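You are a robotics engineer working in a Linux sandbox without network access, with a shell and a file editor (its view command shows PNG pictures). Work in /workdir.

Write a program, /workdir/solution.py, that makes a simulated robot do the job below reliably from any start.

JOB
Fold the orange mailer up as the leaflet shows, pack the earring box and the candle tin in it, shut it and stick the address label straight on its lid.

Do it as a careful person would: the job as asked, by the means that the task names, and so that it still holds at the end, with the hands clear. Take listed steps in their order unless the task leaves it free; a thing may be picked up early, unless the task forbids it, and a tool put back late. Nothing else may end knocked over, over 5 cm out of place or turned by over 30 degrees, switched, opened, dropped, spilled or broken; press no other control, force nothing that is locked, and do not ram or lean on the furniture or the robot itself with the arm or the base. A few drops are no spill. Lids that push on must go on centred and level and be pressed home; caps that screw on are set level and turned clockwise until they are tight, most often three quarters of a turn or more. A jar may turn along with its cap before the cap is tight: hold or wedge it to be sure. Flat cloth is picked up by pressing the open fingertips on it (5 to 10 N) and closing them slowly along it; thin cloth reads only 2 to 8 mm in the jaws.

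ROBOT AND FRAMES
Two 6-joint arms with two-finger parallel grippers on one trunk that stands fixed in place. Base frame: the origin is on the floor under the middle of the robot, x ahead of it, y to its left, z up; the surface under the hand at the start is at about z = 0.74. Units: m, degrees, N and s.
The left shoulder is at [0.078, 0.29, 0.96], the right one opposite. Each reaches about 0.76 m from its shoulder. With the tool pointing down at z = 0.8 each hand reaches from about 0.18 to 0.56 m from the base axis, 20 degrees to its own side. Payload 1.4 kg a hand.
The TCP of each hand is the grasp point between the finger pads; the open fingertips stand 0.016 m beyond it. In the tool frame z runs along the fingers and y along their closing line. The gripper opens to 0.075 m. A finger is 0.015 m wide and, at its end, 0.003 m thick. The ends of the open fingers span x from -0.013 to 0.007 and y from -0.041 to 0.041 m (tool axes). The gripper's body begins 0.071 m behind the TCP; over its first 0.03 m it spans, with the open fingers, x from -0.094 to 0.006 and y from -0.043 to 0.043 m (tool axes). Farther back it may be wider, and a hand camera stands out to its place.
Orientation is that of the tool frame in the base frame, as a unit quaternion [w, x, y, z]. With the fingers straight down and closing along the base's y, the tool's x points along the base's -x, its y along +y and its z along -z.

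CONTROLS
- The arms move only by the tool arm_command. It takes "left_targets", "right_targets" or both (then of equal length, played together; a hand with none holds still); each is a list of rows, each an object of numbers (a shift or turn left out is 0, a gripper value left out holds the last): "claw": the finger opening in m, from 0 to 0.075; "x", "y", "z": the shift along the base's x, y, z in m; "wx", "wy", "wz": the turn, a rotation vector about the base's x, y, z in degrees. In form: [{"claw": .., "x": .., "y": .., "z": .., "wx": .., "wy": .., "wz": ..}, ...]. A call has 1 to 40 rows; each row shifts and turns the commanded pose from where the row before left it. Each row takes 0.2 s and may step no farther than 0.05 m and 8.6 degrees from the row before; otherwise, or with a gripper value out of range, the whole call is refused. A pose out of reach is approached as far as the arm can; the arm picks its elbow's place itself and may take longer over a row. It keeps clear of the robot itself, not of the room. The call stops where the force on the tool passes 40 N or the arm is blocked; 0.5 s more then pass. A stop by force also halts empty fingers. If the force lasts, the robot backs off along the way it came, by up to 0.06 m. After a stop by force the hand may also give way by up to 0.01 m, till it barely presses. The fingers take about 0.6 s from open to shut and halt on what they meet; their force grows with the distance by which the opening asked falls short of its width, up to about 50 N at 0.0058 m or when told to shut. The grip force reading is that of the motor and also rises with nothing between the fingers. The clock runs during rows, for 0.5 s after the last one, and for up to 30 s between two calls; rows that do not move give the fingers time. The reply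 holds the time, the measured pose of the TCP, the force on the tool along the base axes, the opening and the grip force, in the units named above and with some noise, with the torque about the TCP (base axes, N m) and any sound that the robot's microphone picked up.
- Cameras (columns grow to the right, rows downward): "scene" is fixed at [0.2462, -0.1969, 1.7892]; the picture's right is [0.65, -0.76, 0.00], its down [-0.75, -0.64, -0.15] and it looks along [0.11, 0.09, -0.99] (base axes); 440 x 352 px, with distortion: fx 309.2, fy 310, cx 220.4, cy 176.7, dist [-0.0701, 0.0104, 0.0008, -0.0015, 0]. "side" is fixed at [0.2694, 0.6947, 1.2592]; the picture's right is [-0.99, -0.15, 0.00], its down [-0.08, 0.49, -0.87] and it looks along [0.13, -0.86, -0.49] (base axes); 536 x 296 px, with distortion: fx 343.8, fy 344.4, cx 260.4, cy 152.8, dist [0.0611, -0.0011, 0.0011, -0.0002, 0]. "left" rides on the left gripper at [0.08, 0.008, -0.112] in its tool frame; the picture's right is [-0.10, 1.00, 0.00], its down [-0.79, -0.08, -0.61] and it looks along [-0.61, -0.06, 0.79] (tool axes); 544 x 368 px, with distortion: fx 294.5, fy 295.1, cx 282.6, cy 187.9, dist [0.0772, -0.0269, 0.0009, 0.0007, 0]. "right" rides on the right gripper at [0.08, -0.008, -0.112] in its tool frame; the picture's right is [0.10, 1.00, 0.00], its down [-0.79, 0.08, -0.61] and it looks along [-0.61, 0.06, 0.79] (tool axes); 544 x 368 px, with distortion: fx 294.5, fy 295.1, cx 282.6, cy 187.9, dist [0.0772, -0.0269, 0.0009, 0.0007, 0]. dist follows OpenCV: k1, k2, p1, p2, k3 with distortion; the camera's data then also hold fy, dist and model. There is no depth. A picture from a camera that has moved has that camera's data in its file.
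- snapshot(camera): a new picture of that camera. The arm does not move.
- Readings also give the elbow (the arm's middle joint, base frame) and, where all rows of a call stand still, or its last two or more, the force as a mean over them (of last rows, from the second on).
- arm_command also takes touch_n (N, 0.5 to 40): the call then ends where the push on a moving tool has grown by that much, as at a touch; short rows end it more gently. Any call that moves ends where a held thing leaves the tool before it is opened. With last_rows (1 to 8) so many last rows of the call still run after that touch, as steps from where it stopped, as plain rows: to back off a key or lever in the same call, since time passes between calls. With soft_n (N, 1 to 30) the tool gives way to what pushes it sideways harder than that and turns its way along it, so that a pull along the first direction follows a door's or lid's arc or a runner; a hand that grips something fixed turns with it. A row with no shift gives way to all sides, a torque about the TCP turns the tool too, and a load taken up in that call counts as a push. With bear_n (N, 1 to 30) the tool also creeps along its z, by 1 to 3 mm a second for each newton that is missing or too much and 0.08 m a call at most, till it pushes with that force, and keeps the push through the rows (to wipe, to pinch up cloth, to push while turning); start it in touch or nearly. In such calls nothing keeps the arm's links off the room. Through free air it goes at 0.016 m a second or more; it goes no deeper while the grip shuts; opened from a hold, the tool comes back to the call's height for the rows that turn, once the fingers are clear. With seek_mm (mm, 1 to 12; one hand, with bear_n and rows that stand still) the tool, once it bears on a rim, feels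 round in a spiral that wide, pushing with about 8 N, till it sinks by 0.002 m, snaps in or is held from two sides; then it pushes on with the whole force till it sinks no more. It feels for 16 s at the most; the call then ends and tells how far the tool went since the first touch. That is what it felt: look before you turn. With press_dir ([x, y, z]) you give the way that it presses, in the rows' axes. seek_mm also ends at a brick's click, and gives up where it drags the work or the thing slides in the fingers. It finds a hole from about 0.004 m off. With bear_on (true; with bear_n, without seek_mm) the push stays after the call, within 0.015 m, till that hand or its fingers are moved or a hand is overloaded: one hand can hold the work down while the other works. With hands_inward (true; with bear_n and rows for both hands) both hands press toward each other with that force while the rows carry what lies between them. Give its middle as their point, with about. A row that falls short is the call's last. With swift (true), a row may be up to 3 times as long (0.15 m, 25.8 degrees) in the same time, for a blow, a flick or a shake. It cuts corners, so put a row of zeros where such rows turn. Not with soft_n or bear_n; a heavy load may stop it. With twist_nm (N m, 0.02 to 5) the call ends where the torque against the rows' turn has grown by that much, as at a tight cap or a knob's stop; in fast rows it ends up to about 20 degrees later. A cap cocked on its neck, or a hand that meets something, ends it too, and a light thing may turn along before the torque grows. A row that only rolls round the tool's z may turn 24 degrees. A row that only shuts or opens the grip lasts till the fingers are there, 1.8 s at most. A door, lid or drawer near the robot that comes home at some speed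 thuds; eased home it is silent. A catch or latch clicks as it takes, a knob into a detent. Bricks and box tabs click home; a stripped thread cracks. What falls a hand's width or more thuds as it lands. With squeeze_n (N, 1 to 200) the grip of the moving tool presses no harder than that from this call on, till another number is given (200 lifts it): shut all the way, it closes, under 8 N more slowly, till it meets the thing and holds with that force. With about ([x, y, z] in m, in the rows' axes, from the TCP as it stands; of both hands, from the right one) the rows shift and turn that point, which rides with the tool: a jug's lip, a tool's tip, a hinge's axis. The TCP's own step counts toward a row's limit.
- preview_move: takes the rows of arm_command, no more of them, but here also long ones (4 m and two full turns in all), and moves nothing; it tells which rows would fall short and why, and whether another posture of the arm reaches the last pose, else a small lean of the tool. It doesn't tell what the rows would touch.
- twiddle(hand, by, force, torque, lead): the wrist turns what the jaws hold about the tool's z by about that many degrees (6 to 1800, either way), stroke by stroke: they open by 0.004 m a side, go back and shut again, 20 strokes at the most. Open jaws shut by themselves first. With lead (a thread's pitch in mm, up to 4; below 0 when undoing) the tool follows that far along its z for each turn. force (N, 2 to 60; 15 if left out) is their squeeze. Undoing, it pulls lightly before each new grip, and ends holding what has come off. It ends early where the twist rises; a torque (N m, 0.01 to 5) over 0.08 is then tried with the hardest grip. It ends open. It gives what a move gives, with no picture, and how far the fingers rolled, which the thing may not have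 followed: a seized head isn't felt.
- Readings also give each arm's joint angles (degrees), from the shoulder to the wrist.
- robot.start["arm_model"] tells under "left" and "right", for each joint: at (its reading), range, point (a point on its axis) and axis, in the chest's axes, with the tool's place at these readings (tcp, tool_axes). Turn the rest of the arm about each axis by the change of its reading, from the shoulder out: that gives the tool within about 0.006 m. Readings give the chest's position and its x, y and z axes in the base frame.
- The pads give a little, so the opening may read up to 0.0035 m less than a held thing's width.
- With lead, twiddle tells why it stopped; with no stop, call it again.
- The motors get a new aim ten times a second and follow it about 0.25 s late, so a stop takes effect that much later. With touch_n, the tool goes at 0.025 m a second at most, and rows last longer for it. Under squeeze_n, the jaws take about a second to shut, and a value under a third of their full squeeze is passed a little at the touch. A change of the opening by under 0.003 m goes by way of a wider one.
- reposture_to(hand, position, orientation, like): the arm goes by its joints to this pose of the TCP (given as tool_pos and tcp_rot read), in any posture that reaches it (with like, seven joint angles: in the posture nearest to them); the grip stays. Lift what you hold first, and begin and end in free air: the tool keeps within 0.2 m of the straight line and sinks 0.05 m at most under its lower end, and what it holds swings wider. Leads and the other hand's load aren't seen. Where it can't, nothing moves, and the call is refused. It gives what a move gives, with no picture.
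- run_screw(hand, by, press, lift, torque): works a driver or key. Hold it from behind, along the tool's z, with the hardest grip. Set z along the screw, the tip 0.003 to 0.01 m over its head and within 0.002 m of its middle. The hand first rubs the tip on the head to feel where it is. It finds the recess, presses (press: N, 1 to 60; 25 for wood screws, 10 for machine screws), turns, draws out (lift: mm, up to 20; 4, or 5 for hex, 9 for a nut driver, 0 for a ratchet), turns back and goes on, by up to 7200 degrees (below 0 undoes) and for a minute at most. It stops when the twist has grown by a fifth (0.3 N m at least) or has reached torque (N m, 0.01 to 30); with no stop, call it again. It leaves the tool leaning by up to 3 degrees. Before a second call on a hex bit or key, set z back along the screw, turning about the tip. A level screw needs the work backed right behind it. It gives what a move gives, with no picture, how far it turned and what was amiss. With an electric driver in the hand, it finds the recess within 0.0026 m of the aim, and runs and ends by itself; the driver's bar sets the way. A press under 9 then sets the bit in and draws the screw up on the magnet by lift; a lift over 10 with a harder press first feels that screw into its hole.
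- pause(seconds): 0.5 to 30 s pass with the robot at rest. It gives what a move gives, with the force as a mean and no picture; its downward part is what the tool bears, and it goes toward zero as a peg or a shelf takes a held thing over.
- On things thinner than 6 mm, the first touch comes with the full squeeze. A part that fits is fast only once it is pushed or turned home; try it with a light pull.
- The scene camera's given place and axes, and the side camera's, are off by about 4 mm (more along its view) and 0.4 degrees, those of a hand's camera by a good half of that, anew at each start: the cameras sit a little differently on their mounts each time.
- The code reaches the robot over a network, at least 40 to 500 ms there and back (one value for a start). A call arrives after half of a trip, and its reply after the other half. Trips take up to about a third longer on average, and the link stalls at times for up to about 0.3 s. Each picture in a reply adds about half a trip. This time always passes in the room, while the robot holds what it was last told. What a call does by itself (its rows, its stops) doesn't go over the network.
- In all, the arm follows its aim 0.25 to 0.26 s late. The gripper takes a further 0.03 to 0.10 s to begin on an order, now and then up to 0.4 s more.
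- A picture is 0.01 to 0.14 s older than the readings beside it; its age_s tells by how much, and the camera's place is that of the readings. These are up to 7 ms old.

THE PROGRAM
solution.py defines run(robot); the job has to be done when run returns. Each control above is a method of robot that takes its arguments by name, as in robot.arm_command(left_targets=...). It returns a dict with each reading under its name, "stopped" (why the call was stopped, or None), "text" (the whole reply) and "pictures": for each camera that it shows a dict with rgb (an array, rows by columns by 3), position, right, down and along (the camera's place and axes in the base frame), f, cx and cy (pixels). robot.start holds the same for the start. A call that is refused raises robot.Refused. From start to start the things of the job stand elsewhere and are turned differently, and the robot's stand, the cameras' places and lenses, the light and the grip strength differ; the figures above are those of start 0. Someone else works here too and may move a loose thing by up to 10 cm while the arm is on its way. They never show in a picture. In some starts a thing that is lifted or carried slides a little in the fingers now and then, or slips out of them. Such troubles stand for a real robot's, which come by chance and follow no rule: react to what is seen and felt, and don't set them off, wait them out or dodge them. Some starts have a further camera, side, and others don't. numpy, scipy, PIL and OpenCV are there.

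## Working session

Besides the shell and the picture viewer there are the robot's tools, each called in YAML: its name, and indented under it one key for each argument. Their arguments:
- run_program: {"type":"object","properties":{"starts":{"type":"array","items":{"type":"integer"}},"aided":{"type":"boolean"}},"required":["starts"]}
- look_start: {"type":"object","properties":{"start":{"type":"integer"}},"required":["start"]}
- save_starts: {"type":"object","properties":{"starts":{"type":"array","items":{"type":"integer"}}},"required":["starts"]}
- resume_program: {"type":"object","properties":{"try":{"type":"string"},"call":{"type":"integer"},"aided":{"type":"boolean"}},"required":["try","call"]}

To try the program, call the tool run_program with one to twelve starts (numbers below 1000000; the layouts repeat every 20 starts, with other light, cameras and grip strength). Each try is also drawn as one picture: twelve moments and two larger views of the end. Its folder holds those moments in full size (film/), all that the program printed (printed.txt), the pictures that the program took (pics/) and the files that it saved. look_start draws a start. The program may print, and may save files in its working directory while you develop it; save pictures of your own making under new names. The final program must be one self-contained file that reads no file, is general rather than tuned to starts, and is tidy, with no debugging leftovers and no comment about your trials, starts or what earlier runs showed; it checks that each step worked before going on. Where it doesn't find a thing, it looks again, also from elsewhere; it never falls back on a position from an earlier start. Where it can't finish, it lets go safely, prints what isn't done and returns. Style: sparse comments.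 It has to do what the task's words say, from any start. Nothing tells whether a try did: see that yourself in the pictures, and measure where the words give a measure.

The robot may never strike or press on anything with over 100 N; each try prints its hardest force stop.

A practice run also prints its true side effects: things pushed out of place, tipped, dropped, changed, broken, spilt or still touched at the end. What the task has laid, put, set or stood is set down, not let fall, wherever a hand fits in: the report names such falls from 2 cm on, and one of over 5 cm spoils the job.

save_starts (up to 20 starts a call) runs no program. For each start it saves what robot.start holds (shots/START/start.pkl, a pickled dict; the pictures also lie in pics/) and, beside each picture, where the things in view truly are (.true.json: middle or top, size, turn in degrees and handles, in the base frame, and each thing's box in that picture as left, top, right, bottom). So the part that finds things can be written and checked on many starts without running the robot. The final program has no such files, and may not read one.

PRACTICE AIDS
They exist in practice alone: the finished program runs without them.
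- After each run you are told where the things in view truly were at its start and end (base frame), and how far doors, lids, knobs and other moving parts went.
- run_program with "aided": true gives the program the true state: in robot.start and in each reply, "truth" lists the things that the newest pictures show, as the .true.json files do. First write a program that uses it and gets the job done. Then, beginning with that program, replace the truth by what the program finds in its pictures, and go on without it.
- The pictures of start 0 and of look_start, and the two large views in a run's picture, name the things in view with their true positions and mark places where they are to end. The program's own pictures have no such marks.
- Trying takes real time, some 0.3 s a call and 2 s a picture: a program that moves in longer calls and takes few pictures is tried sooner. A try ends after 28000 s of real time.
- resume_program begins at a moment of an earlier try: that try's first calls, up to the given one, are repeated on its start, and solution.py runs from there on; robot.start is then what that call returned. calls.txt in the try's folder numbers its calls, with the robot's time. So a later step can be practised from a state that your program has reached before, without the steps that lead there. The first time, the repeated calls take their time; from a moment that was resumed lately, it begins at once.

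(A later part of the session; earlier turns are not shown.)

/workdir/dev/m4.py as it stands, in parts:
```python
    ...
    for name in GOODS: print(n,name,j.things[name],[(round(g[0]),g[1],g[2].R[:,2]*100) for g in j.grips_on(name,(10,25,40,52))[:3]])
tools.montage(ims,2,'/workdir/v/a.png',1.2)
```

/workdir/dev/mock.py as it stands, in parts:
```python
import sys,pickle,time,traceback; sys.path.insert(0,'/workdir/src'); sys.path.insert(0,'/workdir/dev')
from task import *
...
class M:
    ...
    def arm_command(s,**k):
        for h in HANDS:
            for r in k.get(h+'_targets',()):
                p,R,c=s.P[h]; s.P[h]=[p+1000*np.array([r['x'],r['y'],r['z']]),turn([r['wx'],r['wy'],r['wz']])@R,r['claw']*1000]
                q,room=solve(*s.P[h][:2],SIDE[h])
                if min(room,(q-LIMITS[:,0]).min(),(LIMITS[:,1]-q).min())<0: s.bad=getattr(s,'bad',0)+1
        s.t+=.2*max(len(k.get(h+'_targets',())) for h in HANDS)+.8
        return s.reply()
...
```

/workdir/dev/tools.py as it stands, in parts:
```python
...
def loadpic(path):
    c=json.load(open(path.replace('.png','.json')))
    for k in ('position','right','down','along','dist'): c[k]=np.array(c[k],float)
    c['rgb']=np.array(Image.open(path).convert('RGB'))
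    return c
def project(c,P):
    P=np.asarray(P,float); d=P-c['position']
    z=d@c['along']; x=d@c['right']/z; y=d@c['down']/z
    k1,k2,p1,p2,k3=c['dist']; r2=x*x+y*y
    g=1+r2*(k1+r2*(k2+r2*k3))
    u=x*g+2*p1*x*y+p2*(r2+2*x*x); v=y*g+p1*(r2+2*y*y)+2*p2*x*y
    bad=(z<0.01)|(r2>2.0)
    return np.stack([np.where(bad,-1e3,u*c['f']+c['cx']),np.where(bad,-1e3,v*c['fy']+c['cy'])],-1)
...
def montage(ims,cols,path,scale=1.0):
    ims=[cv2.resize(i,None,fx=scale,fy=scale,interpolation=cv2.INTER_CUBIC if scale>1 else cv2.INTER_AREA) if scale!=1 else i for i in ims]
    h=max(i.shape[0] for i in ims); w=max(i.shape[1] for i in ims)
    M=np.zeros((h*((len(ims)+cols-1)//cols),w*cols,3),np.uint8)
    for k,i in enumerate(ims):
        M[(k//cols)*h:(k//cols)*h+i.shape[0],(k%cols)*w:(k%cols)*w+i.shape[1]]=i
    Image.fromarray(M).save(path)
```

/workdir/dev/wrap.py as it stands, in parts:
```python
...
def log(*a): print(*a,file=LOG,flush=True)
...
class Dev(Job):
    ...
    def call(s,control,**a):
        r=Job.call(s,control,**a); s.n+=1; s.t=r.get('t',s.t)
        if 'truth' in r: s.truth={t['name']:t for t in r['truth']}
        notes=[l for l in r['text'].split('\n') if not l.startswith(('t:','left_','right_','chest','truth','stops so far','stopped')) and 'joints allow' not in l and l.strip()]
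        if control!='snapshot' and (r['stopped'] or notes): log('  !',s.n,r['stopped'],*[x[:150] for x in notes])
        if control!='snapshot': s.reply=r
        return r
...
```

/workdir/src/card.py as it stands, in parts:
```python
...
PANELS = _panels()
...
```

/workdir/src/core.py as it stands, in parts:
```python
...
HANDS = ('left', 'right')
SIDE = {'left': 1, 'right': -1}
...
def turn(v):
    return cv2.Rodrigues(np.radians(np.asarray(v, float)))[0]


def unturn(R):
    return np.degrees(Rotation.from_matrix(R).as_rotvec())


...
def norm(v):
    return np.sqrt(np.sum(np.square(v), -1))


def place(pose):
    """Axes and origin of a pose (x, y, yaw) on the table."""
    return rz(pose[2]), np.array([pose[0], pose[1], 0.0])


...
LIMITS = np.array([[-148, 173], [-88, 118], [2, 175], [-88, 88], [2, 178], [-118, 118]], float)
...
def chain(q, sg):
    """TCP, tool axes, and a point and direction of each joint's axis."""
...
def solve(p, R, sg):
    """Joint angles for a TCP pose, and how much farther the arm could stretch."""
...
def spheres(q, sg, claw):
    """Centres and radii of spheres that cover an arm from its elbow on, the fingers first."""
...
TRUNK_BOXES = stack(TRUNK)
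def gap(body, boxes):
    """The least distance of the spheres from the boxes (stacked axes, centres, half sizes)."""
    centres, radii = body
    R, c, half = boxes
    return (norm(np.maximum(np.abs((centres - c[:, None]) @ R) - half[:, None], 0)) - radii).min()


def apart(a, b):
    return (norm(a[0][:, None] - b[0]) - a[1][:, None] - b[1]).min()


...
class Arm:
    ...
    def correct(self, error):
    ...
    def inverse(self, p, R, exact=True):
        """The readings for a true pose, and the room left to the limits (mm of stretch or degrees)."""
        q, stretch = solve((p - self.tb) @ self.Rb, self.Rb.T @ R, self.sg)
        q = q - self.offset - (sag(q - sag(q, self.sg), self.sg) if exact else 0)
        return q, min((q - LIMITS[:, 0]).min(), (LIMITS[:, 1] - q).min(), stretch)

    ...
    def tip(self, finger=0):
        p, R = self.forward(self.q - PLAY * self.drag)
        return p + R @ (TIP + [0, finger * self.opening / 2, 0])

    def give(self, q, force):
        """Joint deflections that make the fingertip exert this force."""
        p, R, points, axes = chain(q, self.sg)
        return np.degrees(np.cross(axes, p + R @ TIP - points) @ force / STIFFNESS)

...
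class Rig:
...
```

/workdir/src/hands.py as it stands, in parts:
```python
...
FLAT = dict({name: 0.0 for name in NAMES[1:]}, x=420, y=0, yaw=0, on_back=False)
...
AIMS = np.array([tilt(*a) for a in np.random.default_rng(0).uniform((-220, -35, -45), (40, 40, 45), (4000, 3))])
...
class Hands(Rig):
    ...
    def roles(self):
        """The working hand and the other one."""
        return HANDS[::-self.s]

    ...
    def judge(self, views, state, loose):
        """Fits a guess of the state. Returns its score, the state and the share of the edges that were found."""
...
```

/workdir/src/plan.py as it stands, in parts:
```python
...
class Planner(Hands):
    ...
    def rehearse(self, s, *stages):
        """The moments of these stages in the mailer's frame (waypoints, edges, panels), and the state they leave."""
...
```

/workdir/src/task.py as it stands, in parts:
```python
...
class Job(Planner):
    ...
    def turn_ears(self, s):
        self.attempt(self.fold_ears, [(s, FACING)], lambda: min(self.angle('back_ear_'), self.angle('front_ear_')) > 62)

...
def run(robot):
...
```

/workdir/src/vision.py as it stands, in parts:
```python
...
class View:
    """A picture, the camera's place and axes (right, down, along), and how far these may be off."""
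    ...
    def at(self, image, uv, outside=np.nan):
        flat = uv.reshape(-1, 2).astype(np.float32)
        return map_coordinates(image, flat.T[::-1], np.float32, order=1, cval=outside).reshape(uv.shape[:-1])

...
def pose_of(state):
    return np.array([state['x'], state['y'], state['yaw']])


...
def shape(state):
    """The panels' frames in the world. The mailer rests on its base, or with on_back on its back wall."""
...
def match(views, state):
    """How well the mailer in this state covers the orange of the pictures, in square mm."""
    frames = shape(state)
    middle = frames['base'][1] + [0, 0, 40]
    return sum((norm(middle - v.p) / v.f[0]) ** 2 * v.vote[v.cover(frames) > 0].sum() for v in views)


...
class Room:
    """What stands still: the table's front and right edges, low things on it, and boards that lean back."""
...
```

```bash
cd /workdir; cat > dev/rp.py <<'E'
"""offline replay helpers"""
import sys,pickle,glob,re,json; sys.path[:0]=['/workdir/src','/workdir/dev']
from task import *
import tools
from mock import M
np.set_printoptions(suppress=True,precision=1,linewidth=200)
def job(run,k,cls=Job):
    n=int(run.split('start')[1]); d=pickle.load(open(f'/workdir/runs/{run}/job{k:02d}.pkl','rb'))
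    m=M(pickle.load(open(f'/workdir/shots/0/start.pkl','rb'))); j=cls(m)
    for h,a in d.pop('arms').items(): j.arms[h].__dict__.update(a); m.P[h]=[*j.arms[h].sent,j.arms[h].claw]
    room=d.pop('room'); j.room=Room.__new__(Room); j.room.__dict__.update(room); j.__dict__.update(d); return j
def picfile(run,n,cam):
    """the k-th snapshot call's file"""
    calls=[l.split() for l in open(f'/workdir/runs/{run}/calls.txt') if l[0].isdigit()]
    shots=[int(c[0]) for c in calls if c[-1]=='snapshot']; files=[f for f in sorted(glob.glob(f'/workdir/runs/{run}/pics/*.png')) if '/000_' not in f]
    shots=shots[-len(files):]
    f=files[shots.index(n)]; assert cam in f,(f,cam); return f
def views(run,n):
    seen,guess,k,state,A,p,s=pickle.load(open(f'/workdir/runs/{run}/look{n:03d}.pkl','rb')); V=[]
    for c,cam,d,bodies in seen:
        v=View(tools.loadpic(picfile(run,c,cam)),d['p'],d['R'],bodies,(1,1)); v.slack=d['slack']; V.append(v)
    return V,guess,k,state,A,p,s
def draw(V,states,path='/workdir/v/a.png',scale=1):
    ims=[]
    for v in V:
        im=cv2.resize(v.rgb.astype(np.uint8),None,fx=scale,fy=scale,interpolation=cv2.INTER_CUBIC)
        for st,col in zip(states,((0,255,0),(0,80,255),(255,0,255))):
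            for n,(R,t) in shape(st).items():
                P=PANELS[n][3]@R.T+t
                if ((P-v.p)@v.R[:,2]).min()>15: cv2.polylines(im,[((v.project(P)+.5)*scale*8-4).astype(np.int32)],True,col,1,cv2.LINE_AA,3)
        ims.append(im)
    tools.montage(ims,len(ims),path)
E
cat > dev/t1.py <<'E'
from rp import *
V,guess,k,state,A,p,s=views('056_start18',123)
j=job('056_start18',3)
print({n:round(guess[n]) for n in guess if guess[n]})
for g in (guess,{**guess,'back':60},state,{**guess,'front':30}):
    sc,st,sh=j.judge(V,g,['front']); print(round(sc),round(sh,2),{n:round(st[n]) for n in st if abs(st[n])>2}, round(match(V,st)/100))
draw(V,[state,j.judge(V,guess,['front'])[1]])
j=job('056_start18',4)
import core
R0=core.route
def rt(a,b,room,margin):
    p=R0(a,b,room,margin); print('route',margin,len(a),p and len(p),round(room(a)),round(room(b)),p and [round(room(q)) for u,v in zip(p,p[1:]) for q in np.linspace(u,v,10)]); return p
core.route=rt
def stop(*a): raise SystemExit
j.confirm=stop
T=Job.take_front
def tf(s,*a):
    if s.tape is None: print('take',s.s,a,s.roles())
    return T(s,*a)
Job.take_front=tf
j.turn_ears(1)
E
python dev/t1.py
```

```text
{'front': 60, 'back': 71, 'lid': 0, 'flap': 0, 'outer+': 0, 'top+': 0, 'inner+': 0, 'front ear+': 0, 'back ear+': 0, 'wing+': 0, 'outer-': 0, 'top-': 0, 'inner-': 0, 'front ear-': 0, 'back ear-': 0, 'wing-': 0, 'x': 422, 'y': 18, 'yaw': -177}
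1254 0.44 {'front': 63, 'back': 68, 'x': 424, 'y': 18, 'yaw': -176} 1171
1573 0.72 {'front': 62, 'back': 59, 'x': 424, 'y': 18, 'yaw': -176} 1262
1361 0.6 {'front': 28, 'back': 58, 'x': 424, 'y': 19, 'yaw': -177} 1143
1344 0.58 {'front': 27, 'back': 59, 'x': 425, 'y': 19, 'yaw': -177} 1145
```

View /workdir/v/a.png

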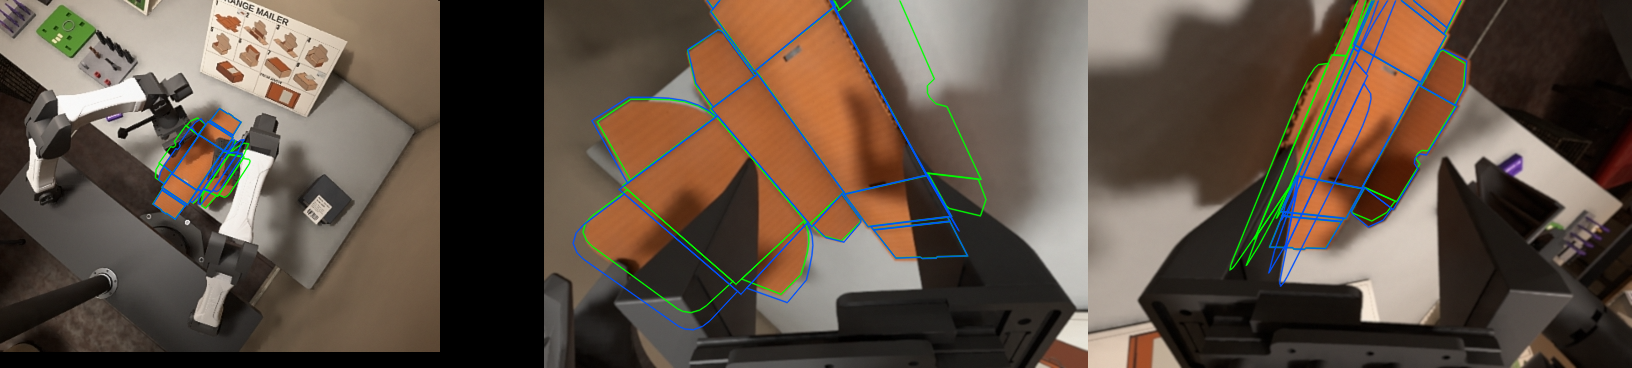

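```bash
cd /workdir; cat > dev/t1.py <<'E'
from rp import *
j=job('056_start18',4)
import core
R0=core.route
def rt(a,b,room,margin):
    p=R0(a,b,room,margin); print('route',margin,len(a),p and len(p),round(room(a)),round(room(b)),p and [round(room(q)) for u,v in zip(p,p[1:]) for q in np.linspace(u,v,10)]); return p
core.route=rt
def stop(*a):
    if j.tape is None: raise SystemExit
j.confirm=stop
T=Job.take_front
def tf(s,*a):
    if s.tape is None: print('take',s.s,a,s.roles())
    return T(s,*a)
Job.take_front=tf
j.turn_ears(1)
E
python dev/t1.py; python - <<'E'
import sys; sys.path[:0]=['/workdir/dev']
from rp import *
V=views('056_start18',140)[0]+views('056_start18',137)[0]
tools.montage([v.rgb.astype(np.uint8) for v in V],4,'/workdir/v/a.png')
E
```

```text
take -1 (-44, 8) ('left', 'right')
route 20 6 2 69 73 [69, 77, 90, 110, 135, 133, 117, 102, 87, 73]
route 20 6 7 -1 52 [-1, -1, -1, -1, -1, -1, -1, -1, -1, 0, 0, -1, -1, -1, -1, -1, -1, -1, -1, -1, -1, -1, -1, -1, -1, -1, -1, -1, -1, -1, -1, 7, 17, 29, 41, 54, 67, 74, 59, 52, 52, 52, 52, 52, 52, 52, 52, 52, 52, 52, 52, 52, 52, 52, 52, 52, 52, 52, 52, 52]
```

View /workdir/v/a.png

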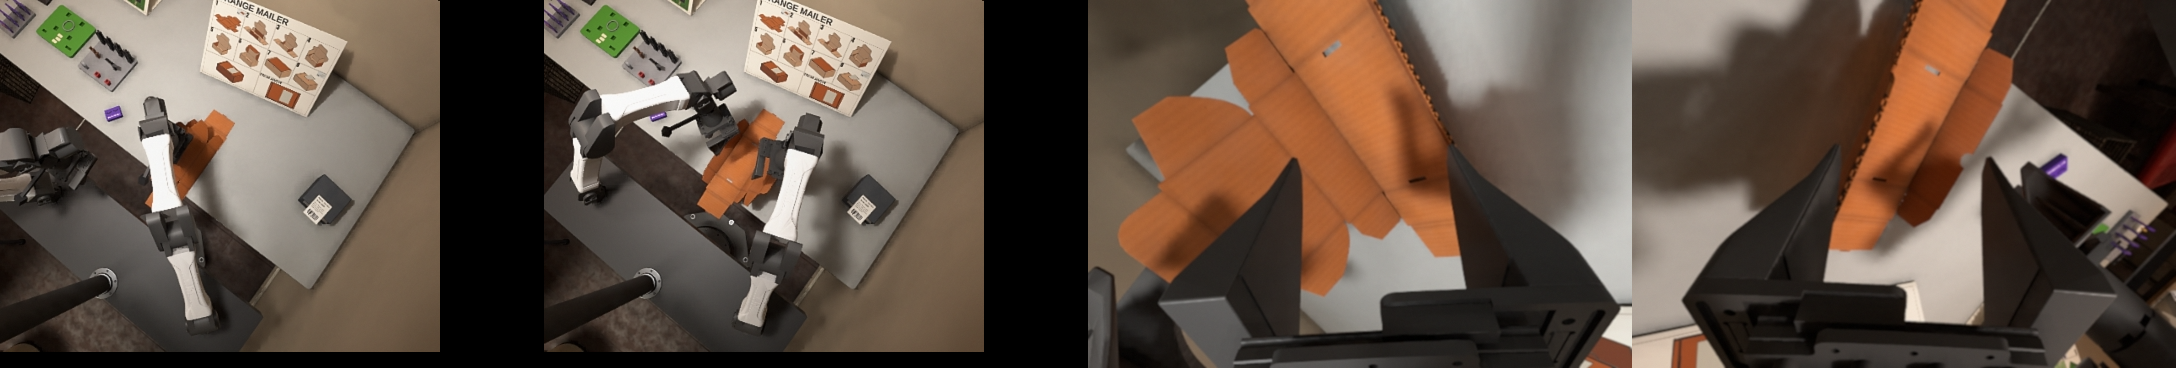

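```bash
cd /workdir; cat > dev/g0.py <<'E'
from rp import *
rng=np.random.default_rng(1)
j=job('056_start3',1); j.arms['left'].correct(np.zeros(18)); j.arms['right'].correct(np.zeros(18))
pairs=[]
st=dict(FLAT)
for stage,yaw in ((j.lift_base,0),(j.crease_back,0),(j.fold_front,0),(j.fold_ears,-90),(j.roll_side,-90),(j.fold_flap,-90),(j.fold_wing,-90),(partial(j.lay_label,(48,-1,0)),-90)):
    m,j.state=j.rehearse(1,stage); P=[(w,yaw) for w,_,_ in m if len(w)==2]
    if P: pairs.append(P)
S=[]
def ok(p,R,sg):
    q,st=solve(p,R,sg); return min(st,(q-LIMITS[:,0]).min(),(LIMITS[:,1]-q).min())>4 and gap(spheres(q,sg,40),TRUNK_BOXES)>15,q
while len(S)<700:
    if len(S)%3:
        P=pairs[rng.integers(len(pairs))]; w,yaw=P[rng.integers(len(P))]; R,t=place((rng.uniform(330,480),rng.uniform(-100,100),yaw+rng.uniform(-30,30)))
        W={h:(R@x.p+t+rng.normal(0,15,3)+[0,0,30],turn(rng.normal(0,6,3))@R@x.R,x.claw) for h,x in w.items()}
    else:
        t=np.array([rng.uniform(330,480),rng.uniform(-100,100),100]); W={h:(t+rng.normal(0,50,3)+[0,SIDE[h]*40,0],AIMS[rng.integers(4000)],rng.uniform(0,75)) for h in HANDS}
    (a,ql),(b,qr)=[ok(*W[h][:2],SIDE[h]) for h in HANDS]; c,q0=ok(W['right'][0]-[0,150,0],W['right'][1],-1)
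    if not(a and b and c): continue
    L=spheres(ql,1,W['left'][2]); d=apart(L,spheres(qr,-1,W['right'][2]))
    if -45<d<25 and apart(L,spheres(q0,-1,W['right'][2]))>30: S.append((W,d))
pickle.dump(S,open('/workdir/dev/guard_in.pkl','wb')); print(np.histogram([d for _,d in S]))
E
python dev/g0.py; cat > solution.py <<'E'
import sys,pickle; sys.path[:0]=['/workdir/src']
from core import *
def run(robot):
    r=Rig(robot); S=pickle.load(open('/workdir/dev/guard_in.pkl','rb')); out=[]
    def row(a,b,claw): return dict(zip(('x','y','z','wx','wy','wz'),map(float,np.r_[(b[0]-a[0])/1000,unturn(b[1]@a[1].T)])),claw=float(claw/1000))
    import os; k=int(re.search(r'start(\d+)',os.getcwd()).group(1))%2
    for i,(W,d) in list(enumerate(S))[k::2]:
        l,rr=W['left'],W['right']; r0=(rr[0]-[0,150,0],rr[1]); s={h:r.arms[h].seen for h in HANDS}
        try:
            t=robot.preview_move(left_targets=[row(s['left'],s['left'],l[2]),row(s['left'],l,l[2]),row(l,l,l[2])],right_targets=[row(s['right'],r0,rr[2]),row(r0,r0,rr[2]),row(r0,rr,rr[2])])['text']
        except robot.Refused as e: t='REFUSED '+str(e)
        out.append((i,t))
        if len(out)<4: print(round(d),t)
    pickle.dump(out,open('guard.pkl','wb'))
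    if k: return
    z=dict(y=0.0)
    for rows in ([dict(y=0.04)]*10,[z]*3,[dict(y=-0.04)]*2+[z]*2):
        a=robot.arm_command(right_targets=rows); print(a['right_tool_pos'],a['t'],a['stopped'],[l for l in a['text'].split('\n') if 'reach' in l])
E
```

```text
(array([ 35,  28,  42,  48,  70,  72,  84,  92, 114, 115]), array([-44.3, -37.4, -30.4, -23.5, -16.6,  -9.7,  -2.7,   4.2,  11.1,  18. ,  25. ]))
```

run_program:
  starts: [0,3]
  aided: true

```text
start 0: the program ran to its end; ended at 174 s after 353 calls; force stops 0; side effects: none; picture: runs/057_start0/film.png
truly, at the start (base frame, m): orange mailer middle [0.478, -0.007, 0.741], turned -167.0 degrees; earring box middle [0.396, 0.225, 0.748], turned 75.0 degrees; orange mailer inside top [0.479, -0.011, 0.743], turned -167.0 degrees; candle tin middle [0.5, 0.194, 0.748], turned -84.0 degrees; address label middle [0.456, -0.447, 0.815], turned -67.0 degrees; orange mailer right lid wing middle [0.425, -0.184, 0.741], turned to 0.0 degrees (shut 90.0, open 0.0); orange mailer right back ear middle [0.397, -0.108, 0.741], turned to 0.0 degrees (shut 90.0, open 0.0); orange mailer right wall top middle [0.337, -0.041, 0.742], turned to 0.0 degrees (shut 90.0, open 0.0); orange mailer right inner wall middle [0.307, -0.048, 0.742], turned to 0.0 degrees (shut 90.0, open 0.0); orange mailer right outer wall middle [0.369, -0.033, 0.742], turned to 0.0 degrees (shut 90.0, open 0.0); orange mailer lid middle [0.516, -0.162, 0.741], turned to -0.0 degrees (shut 90.0, open 0.0); orange mailer right front ear middle [0.36, 0.046, 0.741], turned to -0.0 degrees (shut 90.0, open 0.0); orange mailer back wall middle [0.497, -0.086, 0.741], turned to -0.0 degrees (shut 90.0, open 0.0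); orange mailer tuck flap middle [0.533, -0.235, 0.741], turned to 0.0 degrees (shut 90.0, open 0.0); orange mailer front wall middle [0.46, 0.071, 0.741], turned to 0.0 degrees (shut 90.0, open 0.0); orange mailer left lid wing middle [0.606, -0.141, 0.741], turned to 0.0 degrees (shut 90.0, open 0.0)
truly, at the end (base frame, m): orange mailer middle [0.478, -0.007, 0.741], turned -167.0 degrees; earring box middle [0.396, 0.225, 0.748], turned 75.0 degrees; orange mailer inside top [0.479, -0.011, 0.743], turned -167.0 degrees; candle tin middle [0.5, 0.194, 0.748], turned -84.0 degrees; address label middle [0.456, -0.447, 0.815], turned -67.0 degrees; orange mailer right wall top middle [0.337, -0.041, 0.742], turned to 0.0 degrees (shut 90.0, open 0.0); orange mailer right outer wall middle [0.369, -0.033, 0.742], turned to 0.0 degrees (shut 90.0, open 0.0); orange mailer right inner wall middle [0.307, -0.048, 0.742], turned to 0.0 degrees (shut 90.0, open 0.0); orange mailer right back ear middle [0.397, -0.108, 0.741], turned to 0.0 degrees (shut 90.0, open 0.0); orange mailer right front ear middle [0.36, 0.046, 0.741], turned to -0.0 degrees (shut 90.0, open 0.0); orange mailer right lid wing middle [0.425, -0.184, 0.741], turned to 0.0 degrees (shut 90.0, open 0.0); orange mailer back wall middle [0.497, -0.086, 0.741], turned to -0.0 degrees (shut 90.0, open 0.0); orange mailer front wall middle [0.46, 0.071, 0.741], turned to 0.0 degrees (shut 90.0, open 0.0); orange mailer lid middle [0.516, -0.162, 0.741], turned to -0.0 degrees (shut 90.0, open 0.0); orange mailer left back ear middle [0.596, -0.06, 0.741], turned to 0.0 degrees (shut 90.0, open 0.0); orange mailer tuck flap middle [0.533, -0.235, 0.741], turned to 0.0 degrees (shut 90.0, open 0.0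)
truly, parts that move: orange mailer right lid wing turns from 90 (shut) to 0 (open) degrees: 0 at the start, 0 to 0 on the way, 0 at the end; orange mailer right back ear turns from 90 (shut) to 0 (open) degrees: 0 at the start, 0 to 0 on the way, 0 at the end; orange mailer right wall top turns from 90 (shut) to 0 (open) degrees: 0 at the start, 0 to 0 on the way, 0 at the end; orange mailer right inner wall turns from 90 (shut) to 0 (open) degrees: 0 at the start, 0 to 0 on the way, 0 at the end; orange mailer right outer wall turns from 90 (shut) to 0 (open) degrees: 0 at the start, 0 to 0 on the way, 0 at the end; orange mailer lid turns from 90 (shut) to 0 (open) degrees: -0 at the start, -0 to -0 on the way, -0 at the end; orange mailer right front ear turns from 90 (shut) to 0 (open) degrees: -0 at the start, -0 to -0 on the way, -0 at the end; orange mailer back wall turns from 90 (shut) to 0 (open) degrees: -0 at the start, -0 to -0 on the way, -0 at the end
18 every row is in reach
5 right hand would fall short: row 3 (row 3: the arm would meet the other arm; short by 0.022 m and 0.0 degrees; no clear posture reaches the last pose from here; it does with the tool turned by [23.0, -12.0, 15.0] degrees about the base axes)
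16 every row is in reach
[0.3538, 0.0123, 0.958] 170.2 None ['right hand out of reach, approached as far as the arm can: row 5 (row 5: joint 4 at its end (1 is at the shoulder); short by 0.022 m and 0.0 degrees)']
[0.3537, 0.0122, 0.9581] 171.8 None []
[0.357, -0.0682, 0.9541] 173.5 None []

start 3: the program ran to its end; ended at 39 s after 350 calls; force stops 0; side effects: none; picture: runs/057_start3/film.png
truly, at the start (base frame, m): orange mailer middle [0.395, -0.127, 0.741], turned 54.0 degrees; earring box middle [0.526, 0.298, 0.748], turned 3.0 degrees; orange mailer inside top [0.392, -0.125, 0.743], turned 54.0 degrees; candle tin middle [0.352, 0.142, 0.748], turned -50.0 degrees; address label middle [0.501, -0.37, 0.815], turned -57.0 degrees; orange mailer left outer wall middle [0.328, -0.218, 0.741], turned to -0.0 degrees (shut 90.0, open 0.0); orange mailer left wall top middle [0.309, -0.244, 0.741], turned to -0.0 degrees (shut 90.0, open 0.0); orange mailer left back ear middle [0.271, -0.163, 0.741], turned to 0.0 degrees (shut 90.0, open 0.0); orange mailer left front ear middle [0.398, -0.257, 0.741], turned to -0.0 degrees (shut 90.0, open 0.0); orange mailer left inner wall middle [0.291, -0.269, 0.741], turned to 0.0 degrees (shut 90.0, open 0.0); orange mailer back wall middle [0.33, -0.08, 0.741], turned to -0.0 degrees (shut 90.0, open 0.0); orange mailer front wall middle [0.46, -0.175, 0.741], turned to 0.0 degrees (shut 90.0, open 0.0); orange mailer right lid wing middle [0.321, 0.042, 0.741], turned to 0.0 degrees (shut 90.0, open 0.0); orange mailer tuck flap middle [0.206, 0.012, 0.741], turned to -0.0 degrees (shut 90.0, open 0.0); orange mailer left lid wing middle [0.211, -0.108, 0.741], turned to -0.0 degrees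 (shut 90.0, open 0.0); orange mailer lid middle [0.267, -0.033, 0.741], turned to -0.0 degrees (shut 90.0, open 0.0)
truly, at the end (base frame, m): orange mailer middle [0.395, -0.127, 0.741], turned 54.0 degrees; earring box middle [0.526, 0.298, 0.748], turned 3.0 degrees; orange mailer inside top [0.392, -0.125, 0.743], turned 54.0 degrees; candle tin middle [0.352, 0.142, 0.748], turned -50.0 degrees; address label middle [0.501, -0.37, 0.815], turned -57.0 degrees; orange mailer left outer wall middle [0.328, -0.218, 0.741], turned to -0.0 degrees (shut 90.0, open 0.0); orange mailer left wall top middle [0.309, -0.244, 0.741], turned to -0.0 degrees (shut 90.0, open 0.0); orange mailer left back ear middle [0.271, -0.163, 0.741], turned to 0.0 degrees (shut 90.0, open 0.0); orange mailer left front ear middle [0.398, -0.257, 0.741], turned to -0.0 degrees (shut 90.0, open 0.0); orange mailer left inner wall middle [0.291, -0.269, 0.741], turned to 0.0 degrees (shut 90.0, open 0.0); orange mailer back wall middle [0.33, -0.08, 0.741], turned to -0.0 degrees (shut 90.0, open 0.0); orange mailer front wall middle [0.46, -0.175, 0.741], turned to 0.0 degrees (shut 90.0, open 0.0); orange mailer right lid wing middle [0.321, 0.042, 0.741], turned to 0.0 degrees (shut 90.0, open 0.0); orange mailer tuck flap middle [0.206, 0.012, 0.741], turned to -0.0 degrees (shut 90.0, open 0.0); orange mailer left lid wing middle [0.211, -0.108, 0.741], turned to -0.0 degrees (shut 90.0, open 0.0); orange mailer lid middle [0.267, -0.033, 0.741], turned to -0.0 degrees (shut 90.0, open 0.0)
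truly, parts that move: orange mailer left outer wall turns from 90 (shut) to 0 (open) degrees: -0 at the start, -0 to -0 on the way, -0 at the end; orange mailer left wall top turns from 90 (shut) to 0 (open) degrees: -0 at the start, -0 to -0 on the way, -0 at the end; orange mailer left back ear turns from 90 (shut) to 0 (open) degrees: 0 at the start, 0 to 0 on the way, 0 at the end; orange mailer left front ear turns from 90 (shut) to 0 (open) degrees: -0 at the start, -0 to -0 on the way, -0 at the end; orange mailer left inner wall turns from 90 (shut) to 0 (open) degrees: 0 at the start, 0 to 0 on the way, 0 at the end; orange mailer back wall turns from 90 (shut) to 0 (open) degrees: -0 at the start, -0 to -0 on the way, -0 at the end; orange mailer front wall turns from 90 (shut) to 0 (open) degrees: 0 at the start, 0 to 0 on the way, 0 at the end; orange mailer right lid wing turns from 90 (shut) to 0 (open) degrees: 0 at the start, 0 to 0 on the way, 0 at the end
22 every row is in reach
-25 right hand would fall short: row 3 (row 3: the arm would meet the other arm; short by 0.047 m and 0.0 degrees; another posture of the arm reaches the last pose)
10 every row is in reach
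```

```bash
cd /workdir; cat > dev/g1.py <<'E'
from rp import *
S=pickle.load(open('/workdir/dev/guard_in.pkl','rb'))
O=[x for s in (0,3) for x in pickle.load(open(f'/workdir/runs/057_start{s}/guard.pkl','rb'))]
D=[];other=0
for i,t in O:
    W,d=S[i]
    if 'every row' in t: y=0
    elif 'left hand would' in t or 'row 1' in t or 'row 2' in t or 'REFUSED' in t or 'other arm' not in t: other+=1; continue
    else: y=1000*float(re.search(r'short by ([\d.]+) m',t).group(1))+1e-3
    D.append((W,d,y))
print(len(D),other); pickle.dump(D,open('/workdir/dev/guard.pkl','wb'))
d=np.array([x[1] for x in D]); y=np.array([x[2] for x in D])
for lo in range(-45,25,7): m=(d>=lo)&(d<lo+7); print(lo,m.sum(),'short %.2f'%(y[m]>0).mean(),np.percentile(y[m],[10,50,90]))
G={'tip':[0,1,11,12],'fing':[2,3,4,5,6,13,14,15,16,17],'root':[7,8,9,10,18,19,20,21],'plate':list(range(22,34)),'cyl':list(range(34,38)),'stick':list(range(38,42)),'cam':[42],'wrist':[43,44,45],'j4':[46,47],'fore':list(range(48,54))}
grp=np.zeros(54,int)
for k,v in enumerate(G.values()): grp[v]=k
from collections import defaultdict
T=defaultdict(list)
for W,dd,yy in D:
    a,b=[spheres(solve(*W[h][:2],SIDE[h])[0],SIDE[h],W[h][2]) for h in HANDS]
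    M_=norm(a[0][:,None]-b[0])-a[1][:,None]-b[1]; i,j=np.unravel_index(M_.argmin(),M_.shape)
    T[tuple(sorted((list(G)[grp[i]],list(G)[grp[j]])))].append((dd,yy))
for k,v in sorted(T.items(),key=lambda kv:-len(kv[1]))[:22]:
    v=np.array(v); s=v[:,1]>0
    print(k,len(v),'free down to %s'%(np.sort(v[~s,0])[:3].round()),'short up to %s'%(np.sort(v[s,0])[-3:].round()))
E
python dev/g1.py
```

```text
673 27
-45 29 short 0.97 [ 37.4  63.  112. ]
-38 29 short 0.93 [15.8 51.  89.2]
-31 37 short 0.95 [ 8. 29. 61.]
-24 48 short 0.50 [ 0.   1.5 44.1]
-17 70 short 0.43 [ 0.   0.  38.3]
-10 66 short 0.24 [ 0.   0.  17.5]
-3 80 short 0.12 [0.  0.  6.3]
4 84 short 0.07 [0. 0. 0.]
11 116 short 0.04 [0. 0. 0.]
18 114 short 0.04 [0. 0. 0.]
('cam', 'plate') 86 free down to [-34. -26. -22.] short up to []
('wrist', 'wrist') 82 free down to [-12. -12. -10.] short up to [-10.  -6.  -5.]
('fing', 'plate') 63 free down to [-19. -17. -15.] short up to [-12. -10.  -6.]
('plate', 'root') 59 free down to [-24. -23. -21.] short up to [-25. -23. -20.]
('plate', 'plate') 57 free down to [-16. -15. -12.] short up to [-4.  8. 20.]
('j4', 'wrist') 37 free down to [-5. -4. -3.] short up to [-11.  -9.  -1.]
('fore', 'wrist') 34 free down to [-19. -15.  -4.] short up to [13. 18. 20.]
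('plate', 'wrist') 34 free down to [-1.  4.  7.] short up to [ 6.  7. 13.]
('cam', 'wrist') 29 free down to [-12. -11. -10.] short up to [-23. -21. -19.]
('cam', 'root') 21 free down to [-29. -23. -20.] short up to [-24.]
('root', 'root') 20 free down to [-16. -13.  -8.] short up to [-17. -14.]
('plate', 'tip') 18 free down to [-11.  -8.   2.] short up to [-1.]
('root', 'wrist') 17 free down to [-1.  0. 18.] short up to [ 0.  5. 12.]
('fing', 'root') 16 free down to [-19. -14.  -7.] short up to [-15.  -0.]
('cyl', 'wrist') 10 free down to [-5.  0.  2.] short up to [-36. -33.  -5.]
('cam', 'cyl') 9 free down to [-39. -18. -14.] short up to [-29. -29. -27.]
('fore', 'j4') 8 free down to [ 1.  9. 17.] short up to [ 4.  5. 12.]
('cam', 'fing') 8 free down to [-32. -22. -21.] short up to []
('root', 'tip') 7 free down to [-16.   4.  19.] short up to [22.]
('cyl', 'plate') 5 free down to [] short up to [-38. -38. -29.]
('cyl', 'root') 5 free down to [6. 7.] short up to [-40. -33. -32.]
('fing', 'tip') 5 free down to [-5.  3. 15.] short up to []
```

```bash
cd /workdir; cat > dev/g2.py <<'E'
from rp import *
from scipy.optimize import minimize
D=pickle.load(open('/workdir/dev/guard.pkl','rb'))
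y=np.array([x[2] for x in D])>0
G={'tip':[0,11],'tip2':[1,12],'fing':[2,3,13,14],'fing2':[4,5,6,15,16,17],'root':[7,8,18,19],'root2':[9,10,20,21],'pl0':[22,24],'pl0c':[23],'pl1':[25,27,28,30],'pl1c':[26,29],'pl3':[31,33],'pl3c':[32],'cyl':[34,35],'cyl2':[36,37],'stick':list(range(38,42)),'cam':[42],'w0':[43],'w1':[44],'w2':[45],'j4':[46,47],'fore':[48,49,50],'fore2':[51,52,53]}
grp=np.zeros(54,int)
for k,v in enumerate(G.values()): grp[v]=k
n=len(G); M_=[]
for W,dd,yy in D:
    m=np.full((n,n),999.)
    a=spheres(solve(*W['left'][:2],1)[0],1,W['left'][2])
    for back in (0,15,30,50,75):
        b=spheres(solve(W['right'][0]-[0,back,0],W['right'][1],-1)[0],-1,W['right'][2])
        d=norm(a[0][:,None]-b[0])-a[1][:,None]-b[1]; np.minimum.at(m,(grp[:,None]+0*grp,grp+0*grp[:,None]),d)
    M_.append(m)
M_=np.array(M_)
def dist(x): return (M_-x[:,None]-x).reshape(len(M_),-1).min(1)
def loss(x,T=2.5):
    d=dist(x); p=1/(1+np.exp(np.clip(d/T,-30,30))); return -np.log(np.where(y,p,1-p)*.98+.01).sum()+0.004*((x+6)**2).sum()
x=np.full(n,-6.)
for T in (8,5,3,2.5): x=minimize(loss,x,args=(T,),method='Powell').x
d=dist(x); print(dict(zip(G,x.round().astype(int).tolist())),loss(x))
for lo in range(-24,25,4): m=(d>=lo)&(d<lo+4); print(lo,m.sum(),'%.2f'%y[m].mean(),end=' | ')
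print((d>24).sum(),y[d>24].sum())
E
python dev/g2.py
```

```text
{'tip': 0, 'tip2': -8, 'fing': -10, 'fing2': -8, 'root': -17, 'root2': -18, 'pl0': -9, 'pl0c': -14, 'pl1': -10, 'pl1c': -3, 'pl3': -14, 'pl3c': -6, 'cyl': -7, 'cyl2': 4, 'stick': -3, 'cam': -22, 'w0': -6, 'w1': -9, 'w2': -3, 'j4': 3, 'fore': 6, 'fore2': -12} 173.66463875740962
-24 11 0.91 | -20 12 1.00 | -16 22 1.00 | -12 18 0.89 | -8 22 0.77 | -4 28 0.57 | 0 43 0.28 | 4 35 0.29 | 8 37 0.05 | 12 40 0.03 | 16 60 0.07 | 20 37 0.08 | 24 49 0.06 | 253 5
```

```bash
cd /workdir; cat > dev/g3.py <<'E'
from rp import *
from scipy.optimize import minimize
D=pickle.load(open('/workdir/dev/guard.pkl','rb'))
Y=np.array([x[2] for x in D]); y=Y>0
def frames(p,R,sg):
    q=solve(p,R,sg)[0]; p,R,J,ax=chain(q,sg)
    fore=(J[3]-J[2])/norm(J[3]-J[2]); w=(J[4]-J[3])/norm(J[4]-J[3])
    return [(J[3],np.c_[np.cross(ax[3],fore),sg*ax[3],fore]),(J[4],np.c_[sg*ax[4],sg*ax[3],w]),(J[4],np.c_[sg*ax[4],np.cross(R[:,2],ax[4]),R[:,2]]),(p,R*[1,sg,1])]
F=[[frames(*W['left'][:2],1) for W,_,_ in D]]+[[frames(W['right'][0]-[0,b,0],W['right'][1],-1) for W,_,_ in D] for b in (0,20,45,75)]
O=np.array([[[f[0] for f in s] for s in S] for S in F]); A=np.array([[[f[1] for f in s] for s in S] for S in F])
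C=np.array([[W['left'][2] for W,_,_ in D]]+[[W['right'][2] for W,_,_ in D]]*4)
# capsules: frame, a, b, r, kind (1 = pair of fingers)
CAP=[(0,(0,0,-220),(0,0,-20),36,0),(0,(0,-15,0),(0,15,0),38,0),(1,(-10,0,0),(70,0,0),33,0),(3,(-44,0,-180),(-44,0,-100),30,0),
     (3,(-80,-25,-76),(-80,25,-76),10,0),(3,(-8,-25,-76),(-8,25,-76),10,0),(3,(-44,-25,-76),(-44,25,-76),10,0),(3,(0,2,12),(-8,6,-55),3,1),(3,(-10,2,-5),(-70,6,-55),3,1),(3,(0,0,-122),(90,0,-122),6,0)]
x0=np.array([[*a,*b,r] for _,a,b,r,_ in CAP],float)
def pts(x):
    P=[];Rr=[]
    for (f,_,_,_,k),c in zip(CAP,x):
        L=np.linspace(c[:3],c[3:6],6 if norm(c[:3]-c[3:6])>65 else 3)
        for sgn in ((1,-1) if k else (1,)):
            loc=L[None,None]+k*C[...,None,None]*np.array([0,.5,0]); loc=loc*[1,sgn,1]
            P.append(O[:,:,f,None]+loc@A[:,:,f].swapaxes(-1,-2)); Rr+=[c[6]]*len(L)
    return np.concatenate(P,2).astype(np.float32),np.array(Rr,np.float32)
def dist(x):
    P,r=pts(x.reshape(-1,7)); a=P[0]; b=P[1:]
    d=np.sqrt(np.maximum((a*a).sum(-1)[None,:,:,None]+(b*b).sum(-1)[:,:,None]-2*a@b.swapaxes(-1,-2),0))-r[:,None]-r
    return d.min((0,2,3))
O=O-O[0,:,3][None,:,None]
def res(x,T):
    d=dist(x); z=np.where(y,d,-d)/T; l=-np.log(0.985/(1+np.exp(np.clip(z,-30,30)))+.015)
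    return np.r_[np.sqrt(np.maximum(l,1e-9)),(x-x0.ravel())/25]
x=x0.ravel().copy()
for T in (6,3,1.5):
    x=least_squares(lambda u:res(u+x0.ravel(),T),x-x0.ravel()+1e-3,diff_step=None,jac=lambda u:np.array([(res(u+x0.ravel()+e*.7,T)-res(u+x0.ravel()-e*.7,T))/1.4 for e in np.eye(len(u))]).T,max_nfev=7).x+x0.ravel()
    d=dist(x); print(T,(res(x,T)**2).sum(),((d<0)!=y).sum(),flush=True)
print(x.reshape(-1,7).round())
for lo in range(-16,17,4): m=(d>=lo)&(d<lo+4); print(lo,m.sum(),'%.2f'%y[m].mean(),end=' | ')
print([(round(d[i]),round(Y[i])) for i in np.flatnonzero(y&(d>6))])
E
time timeout 550 python dev/g3.py
```

```text
6 168.363848102168 73
3 133.60640548039117 44
1.5 112.66154574488463 34
[[   2.   -9. -232.  -34.   14.  -32.   46.]
 [  -1.  -17.    2.    2.   14.   -1.   40.]
 [  -4.    5.   -5.   55.    6.    1.   44.]
 [ -40.   -9. -179.  -36.   -4. -120.   31.]
 [ -88.  -29.  -79.  -68.   26.  -81.    6.]
 [ -10.  -19.  -77.   -5.   24.  -76.    6.]
 [ -54.  -45.  -74.  -47.   19.  -77.    8.]
 [   3.   23.   17.  -10.    3.  -55.   -5.]
 [  -8.   -5.  -12.  -70.    1.  -50.    4.]
 [   4.    9. -125.  101.   -1. -115.   -2.]]
-16 12 1.00 | -12 20 0.95 | -8 23 0.91 | -4 30 0.80 | 0 53 0.25 | 4 31 0.06 | 8 38 0.08 | 12 36 0.06 | 16 46 0.04 | [(17, 5), (9, 33), (31, 21), (7, 6), (15, 5), (11, 32), (11, 123), (14, 13), (19, 11), (23, 94), (37, 3), (8, 17)]
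real	2m55.122s
user	2m9.188s
sys	0m45.768s
```

```bash
cd /workdir; cat > dev/t1.py <<'E'
from rp import *
for run,pose,s in (('056_start17',(382,23,-10),1),('056_start13',(387,29,-9),1),('056_start3',None,1),('056_start18',(421,18,-176),-1)):
    j=job(run,1); pose=pose or pose_of(job(run,2).state); m=j.rehearse(s,j.lift_base)[0]; R,t=place(pose)
    for w,_,_ in m:
        if len(w)<2: continue
        if abs(max(x.tip[2] for x in w.values())-130)>12: continue
        o=[]
        for push in (0,1):
            B=[]
            for h,x in w.items():
                a=j.arms[h]; q=a.inverse(R@x.p+t,R@x.R)[0]; B.append(spheres(q+push*a.give(q,R@x.force),a.sg,x.claw))
            M_=norm(B[0][0][:,None]-B[1][0])-B[0][1][:,None]-B[1][1]; o.append((round(M_.min()),*map(int,np.unravel_index(M_.argmin(),M_.shape))))
        print(run,np.round(pose),[(h[0],x.tip.round()) for h,x in w.items()],o)
E
python dev/t1.py
```

```text
056_start17 [382  23 -10] [('r', array([ 30.,  -3., 128.])), ('l', array([-20.,  98.,   3.]))] [(108, 0, 25), (117, 0, 46)]
056_start17 [382  23 -10] [('r', array([ 30.,  27., 137.])), ('l', array([-20.,  98.,   3.]))] [(93, 0, 25), (88, 0, 46)]
056_start17 [382  23 -10] [('r', array([ 30.,  59., 139.])), ('l', array([-20.,  98.,   3.]))] [(73, 0, 46), (59, 0, 46)]
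056_start17 [382  23 -10] [('r', array([ 30.,  90., 134.])), ('l', array([-20.,  98.,   3.]))] [(43, 1, 46), (28, 0, 46)]
056_start17 [382  23 -10] [('r', array([ 30., 119., 122.])), ('l', array([-20.,  98.,   3.]))] [(18, 2, 46), (-2, 0, 46)]
056_start17 [382  23 -10] [('r', array([ 30.,  87., 134.])), ('l', array([-20.,  98.,   3.]))] [(45, 1, 46), (36, 0, 46)]
056_start17 [382  23 -10] [('r', array([ 30.,  51., 139.])), ('l', array([-20.,  98.,   3.]))] [(80, 0, 46), (73, 0, 46)]
056_start17 [382  23 -10] [('r', array([ 30.,  16., 134.])), ('l', array([-20.,  98.,   3.]))] [(98, 0, 25), (108, 0, 46)]
056_start17 [382  23 -10] [('r', array([ 30., -18., 120.])), ('l', array([-20.,  98.,   3.]))] [(116, 0, 25), (141, 0, 46)]
056_start13 [387  29  -9] [('r', array([ 30.,  -3., 128.])), ('l', array([-20.,  98.,   3.]))] [(107, 0, 25), (113, 0, 46)]
056_start13 [387  29  -9] [('r', array([ 30.,  27., 137.])), ('l', array([-20.,  98.,   3.]))] [(94, 0, 25), (85, 0, 46)]
056_start13 [387  29  -9] [('r', array([ 30.,  59., 139.])), ('l', array([-20.,  98.,   3.]))] [(66, 0, 46), (56, 0, 46)]
056_start13 [387  29  -9] [('r', array([ 30.,  90., 134.])), ('l', array([-20.,  98.,   3.]))] [(37, 0, 46), (26, 0, 46)]
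056_start13 [387  29  -9] [('r', array([ 30., 119., 122.])), ('l', array([-20.,  98.,   3.]))] [(13, 2, 46), (-3, 0, 46)]
056_start13 [387  29  -9] [('r', array([ 30.,  87., 134.])), ('l', array([-20.,  98.,   3.]))] [(39, 0, 46), (34, 0, 46)]
056_start13 [387  29  -9] [('r', array([ 30.,  51., 139.])), ('l', array([-20.,  98.,   3.]))] [(73, 0, 46), (70, 0, 46)]
056_start13 [387  29  -9] [('r', array([ 30.,  16., 134.])), ('l', array([-20.,  98.,   3.]))] [(99, 0, 25), (104, 0, 46)]
056_start13 [387  29  -9] [('r', array([ 30., -18., 120.])), ('l', array([-20.,  98.,   3.]))] [(115, 0, 25), (136, 0, 46)]
056_start3 [381. -17.  12.] [('r', array([ 30.,  -3., 128.])), ('l', array([-20.,  98.,   3.]))] [(118, 0, 28), (138, 0, 45)]
056_start3 [381. -17.  12.] [('r', array([ 30.,  27., 137.])), ('l', array([-20.,  98.,   3.]))] [(102, 0, 28), (115, 0, 45)]
056_start3 [381. -17.  12.] [('r', array([ 30.,  59., 139.])), ('l', array([-20.,  98.,   3.]))] [(81, 0, 45), (90, 0, 45)]
056_start3 [381. -17.  12.] [('r', array([ 30.,  90., 134.])), ('l', array([-20.,  98.,   3.]))] [(55, 0, 45), (64, 0, 45)]
056_start3 [381. -17.  12.] [('r', array([ 30., 119., 122.])), ('l', array([-20.,  98.,   3.]))] [(29, 3, 45), (37, 0, 45)]
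056_start3 [381. -17.  12.] [('r', array([ 30.,  87., 134.])), ('l', array([-20.,  98.,   3.]))] [(57, 0, 45), (70, 0, 45)]
056_start3 [381. -17.  12.] [('r', array([ 30.,  51., 139.])), ('l', array([-20.,  98.,   3.]))] [(87, 0, 45), (101, 0, 45)]
056_start3 [381. -17.  12.] [('r', array([ 30.,  16., 134.])), ('l', array([-20.,  98.,   3.]))] [(108, 0, 28), (130, 0, 45)]
056_start3 [381. -17.  12.] [('r', array([ 30., -18., 120.])), ('l', array([-20.,  98.,   3.]))] [(126, 0, 28), (156, 0, 45)]
056_start18 [ 421   18 -176] [('l', array([-30.,  -3., 128.])), ('r', array([20., 98.,  3.]))] [(107, 11, 27), (136, 11, 47)]
056_start18 [ 421   18 -176] [('l', array([-30.,  27., 137.])), ('r', array([20., 98.,  3.]))] [(89, 11, 27), (108, 11, 47)]
056_start18 [ 421   18 -176] [('l', array([-30.,  59., 139.])), ('r', array([20., 98.,  3.]))] [(71, 11, 27), (79, 11, 47)]
056_start18 [ 421   18 -176] [('l', array([-30.,  90., 134.])), ('r', array([20., 98.,  3.]))] [(54, 0, 27), (51, 11, 47)]
056_start18 [ 421   18 -176] [('l', array([-30., 119., 122.])), ('r', array([20., 98.,  3.]))] [(25, 0, 27), (27, 11, 47)]
056_start18 [ 421   18 -176] [('l', array([-30.,  87., 134.])), ('r', array([20., 98.,  3.]))] [(56, 0, 27), (61, 11, 47)]
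056_start18 [ 421   18 -176] [('l', array([-30.,  51., 139.])), ('r', array([20., 98.,  3.]))] [(75, 11, 27), (94, 11, 47)]
056_start18 [ 421   18 -176] [('l', array([-30.,  16., 134.])), ('r', array([20., 98.,  3.]))] [(96, 11, 27), (127, 11, 47)]
056_start18 [ 421   18 -176] [('l', array([-30., -18., 120.])), ('r', array([20., 98.,  3.]))] [(116, 11, 27), (159, 11, 47)]
```

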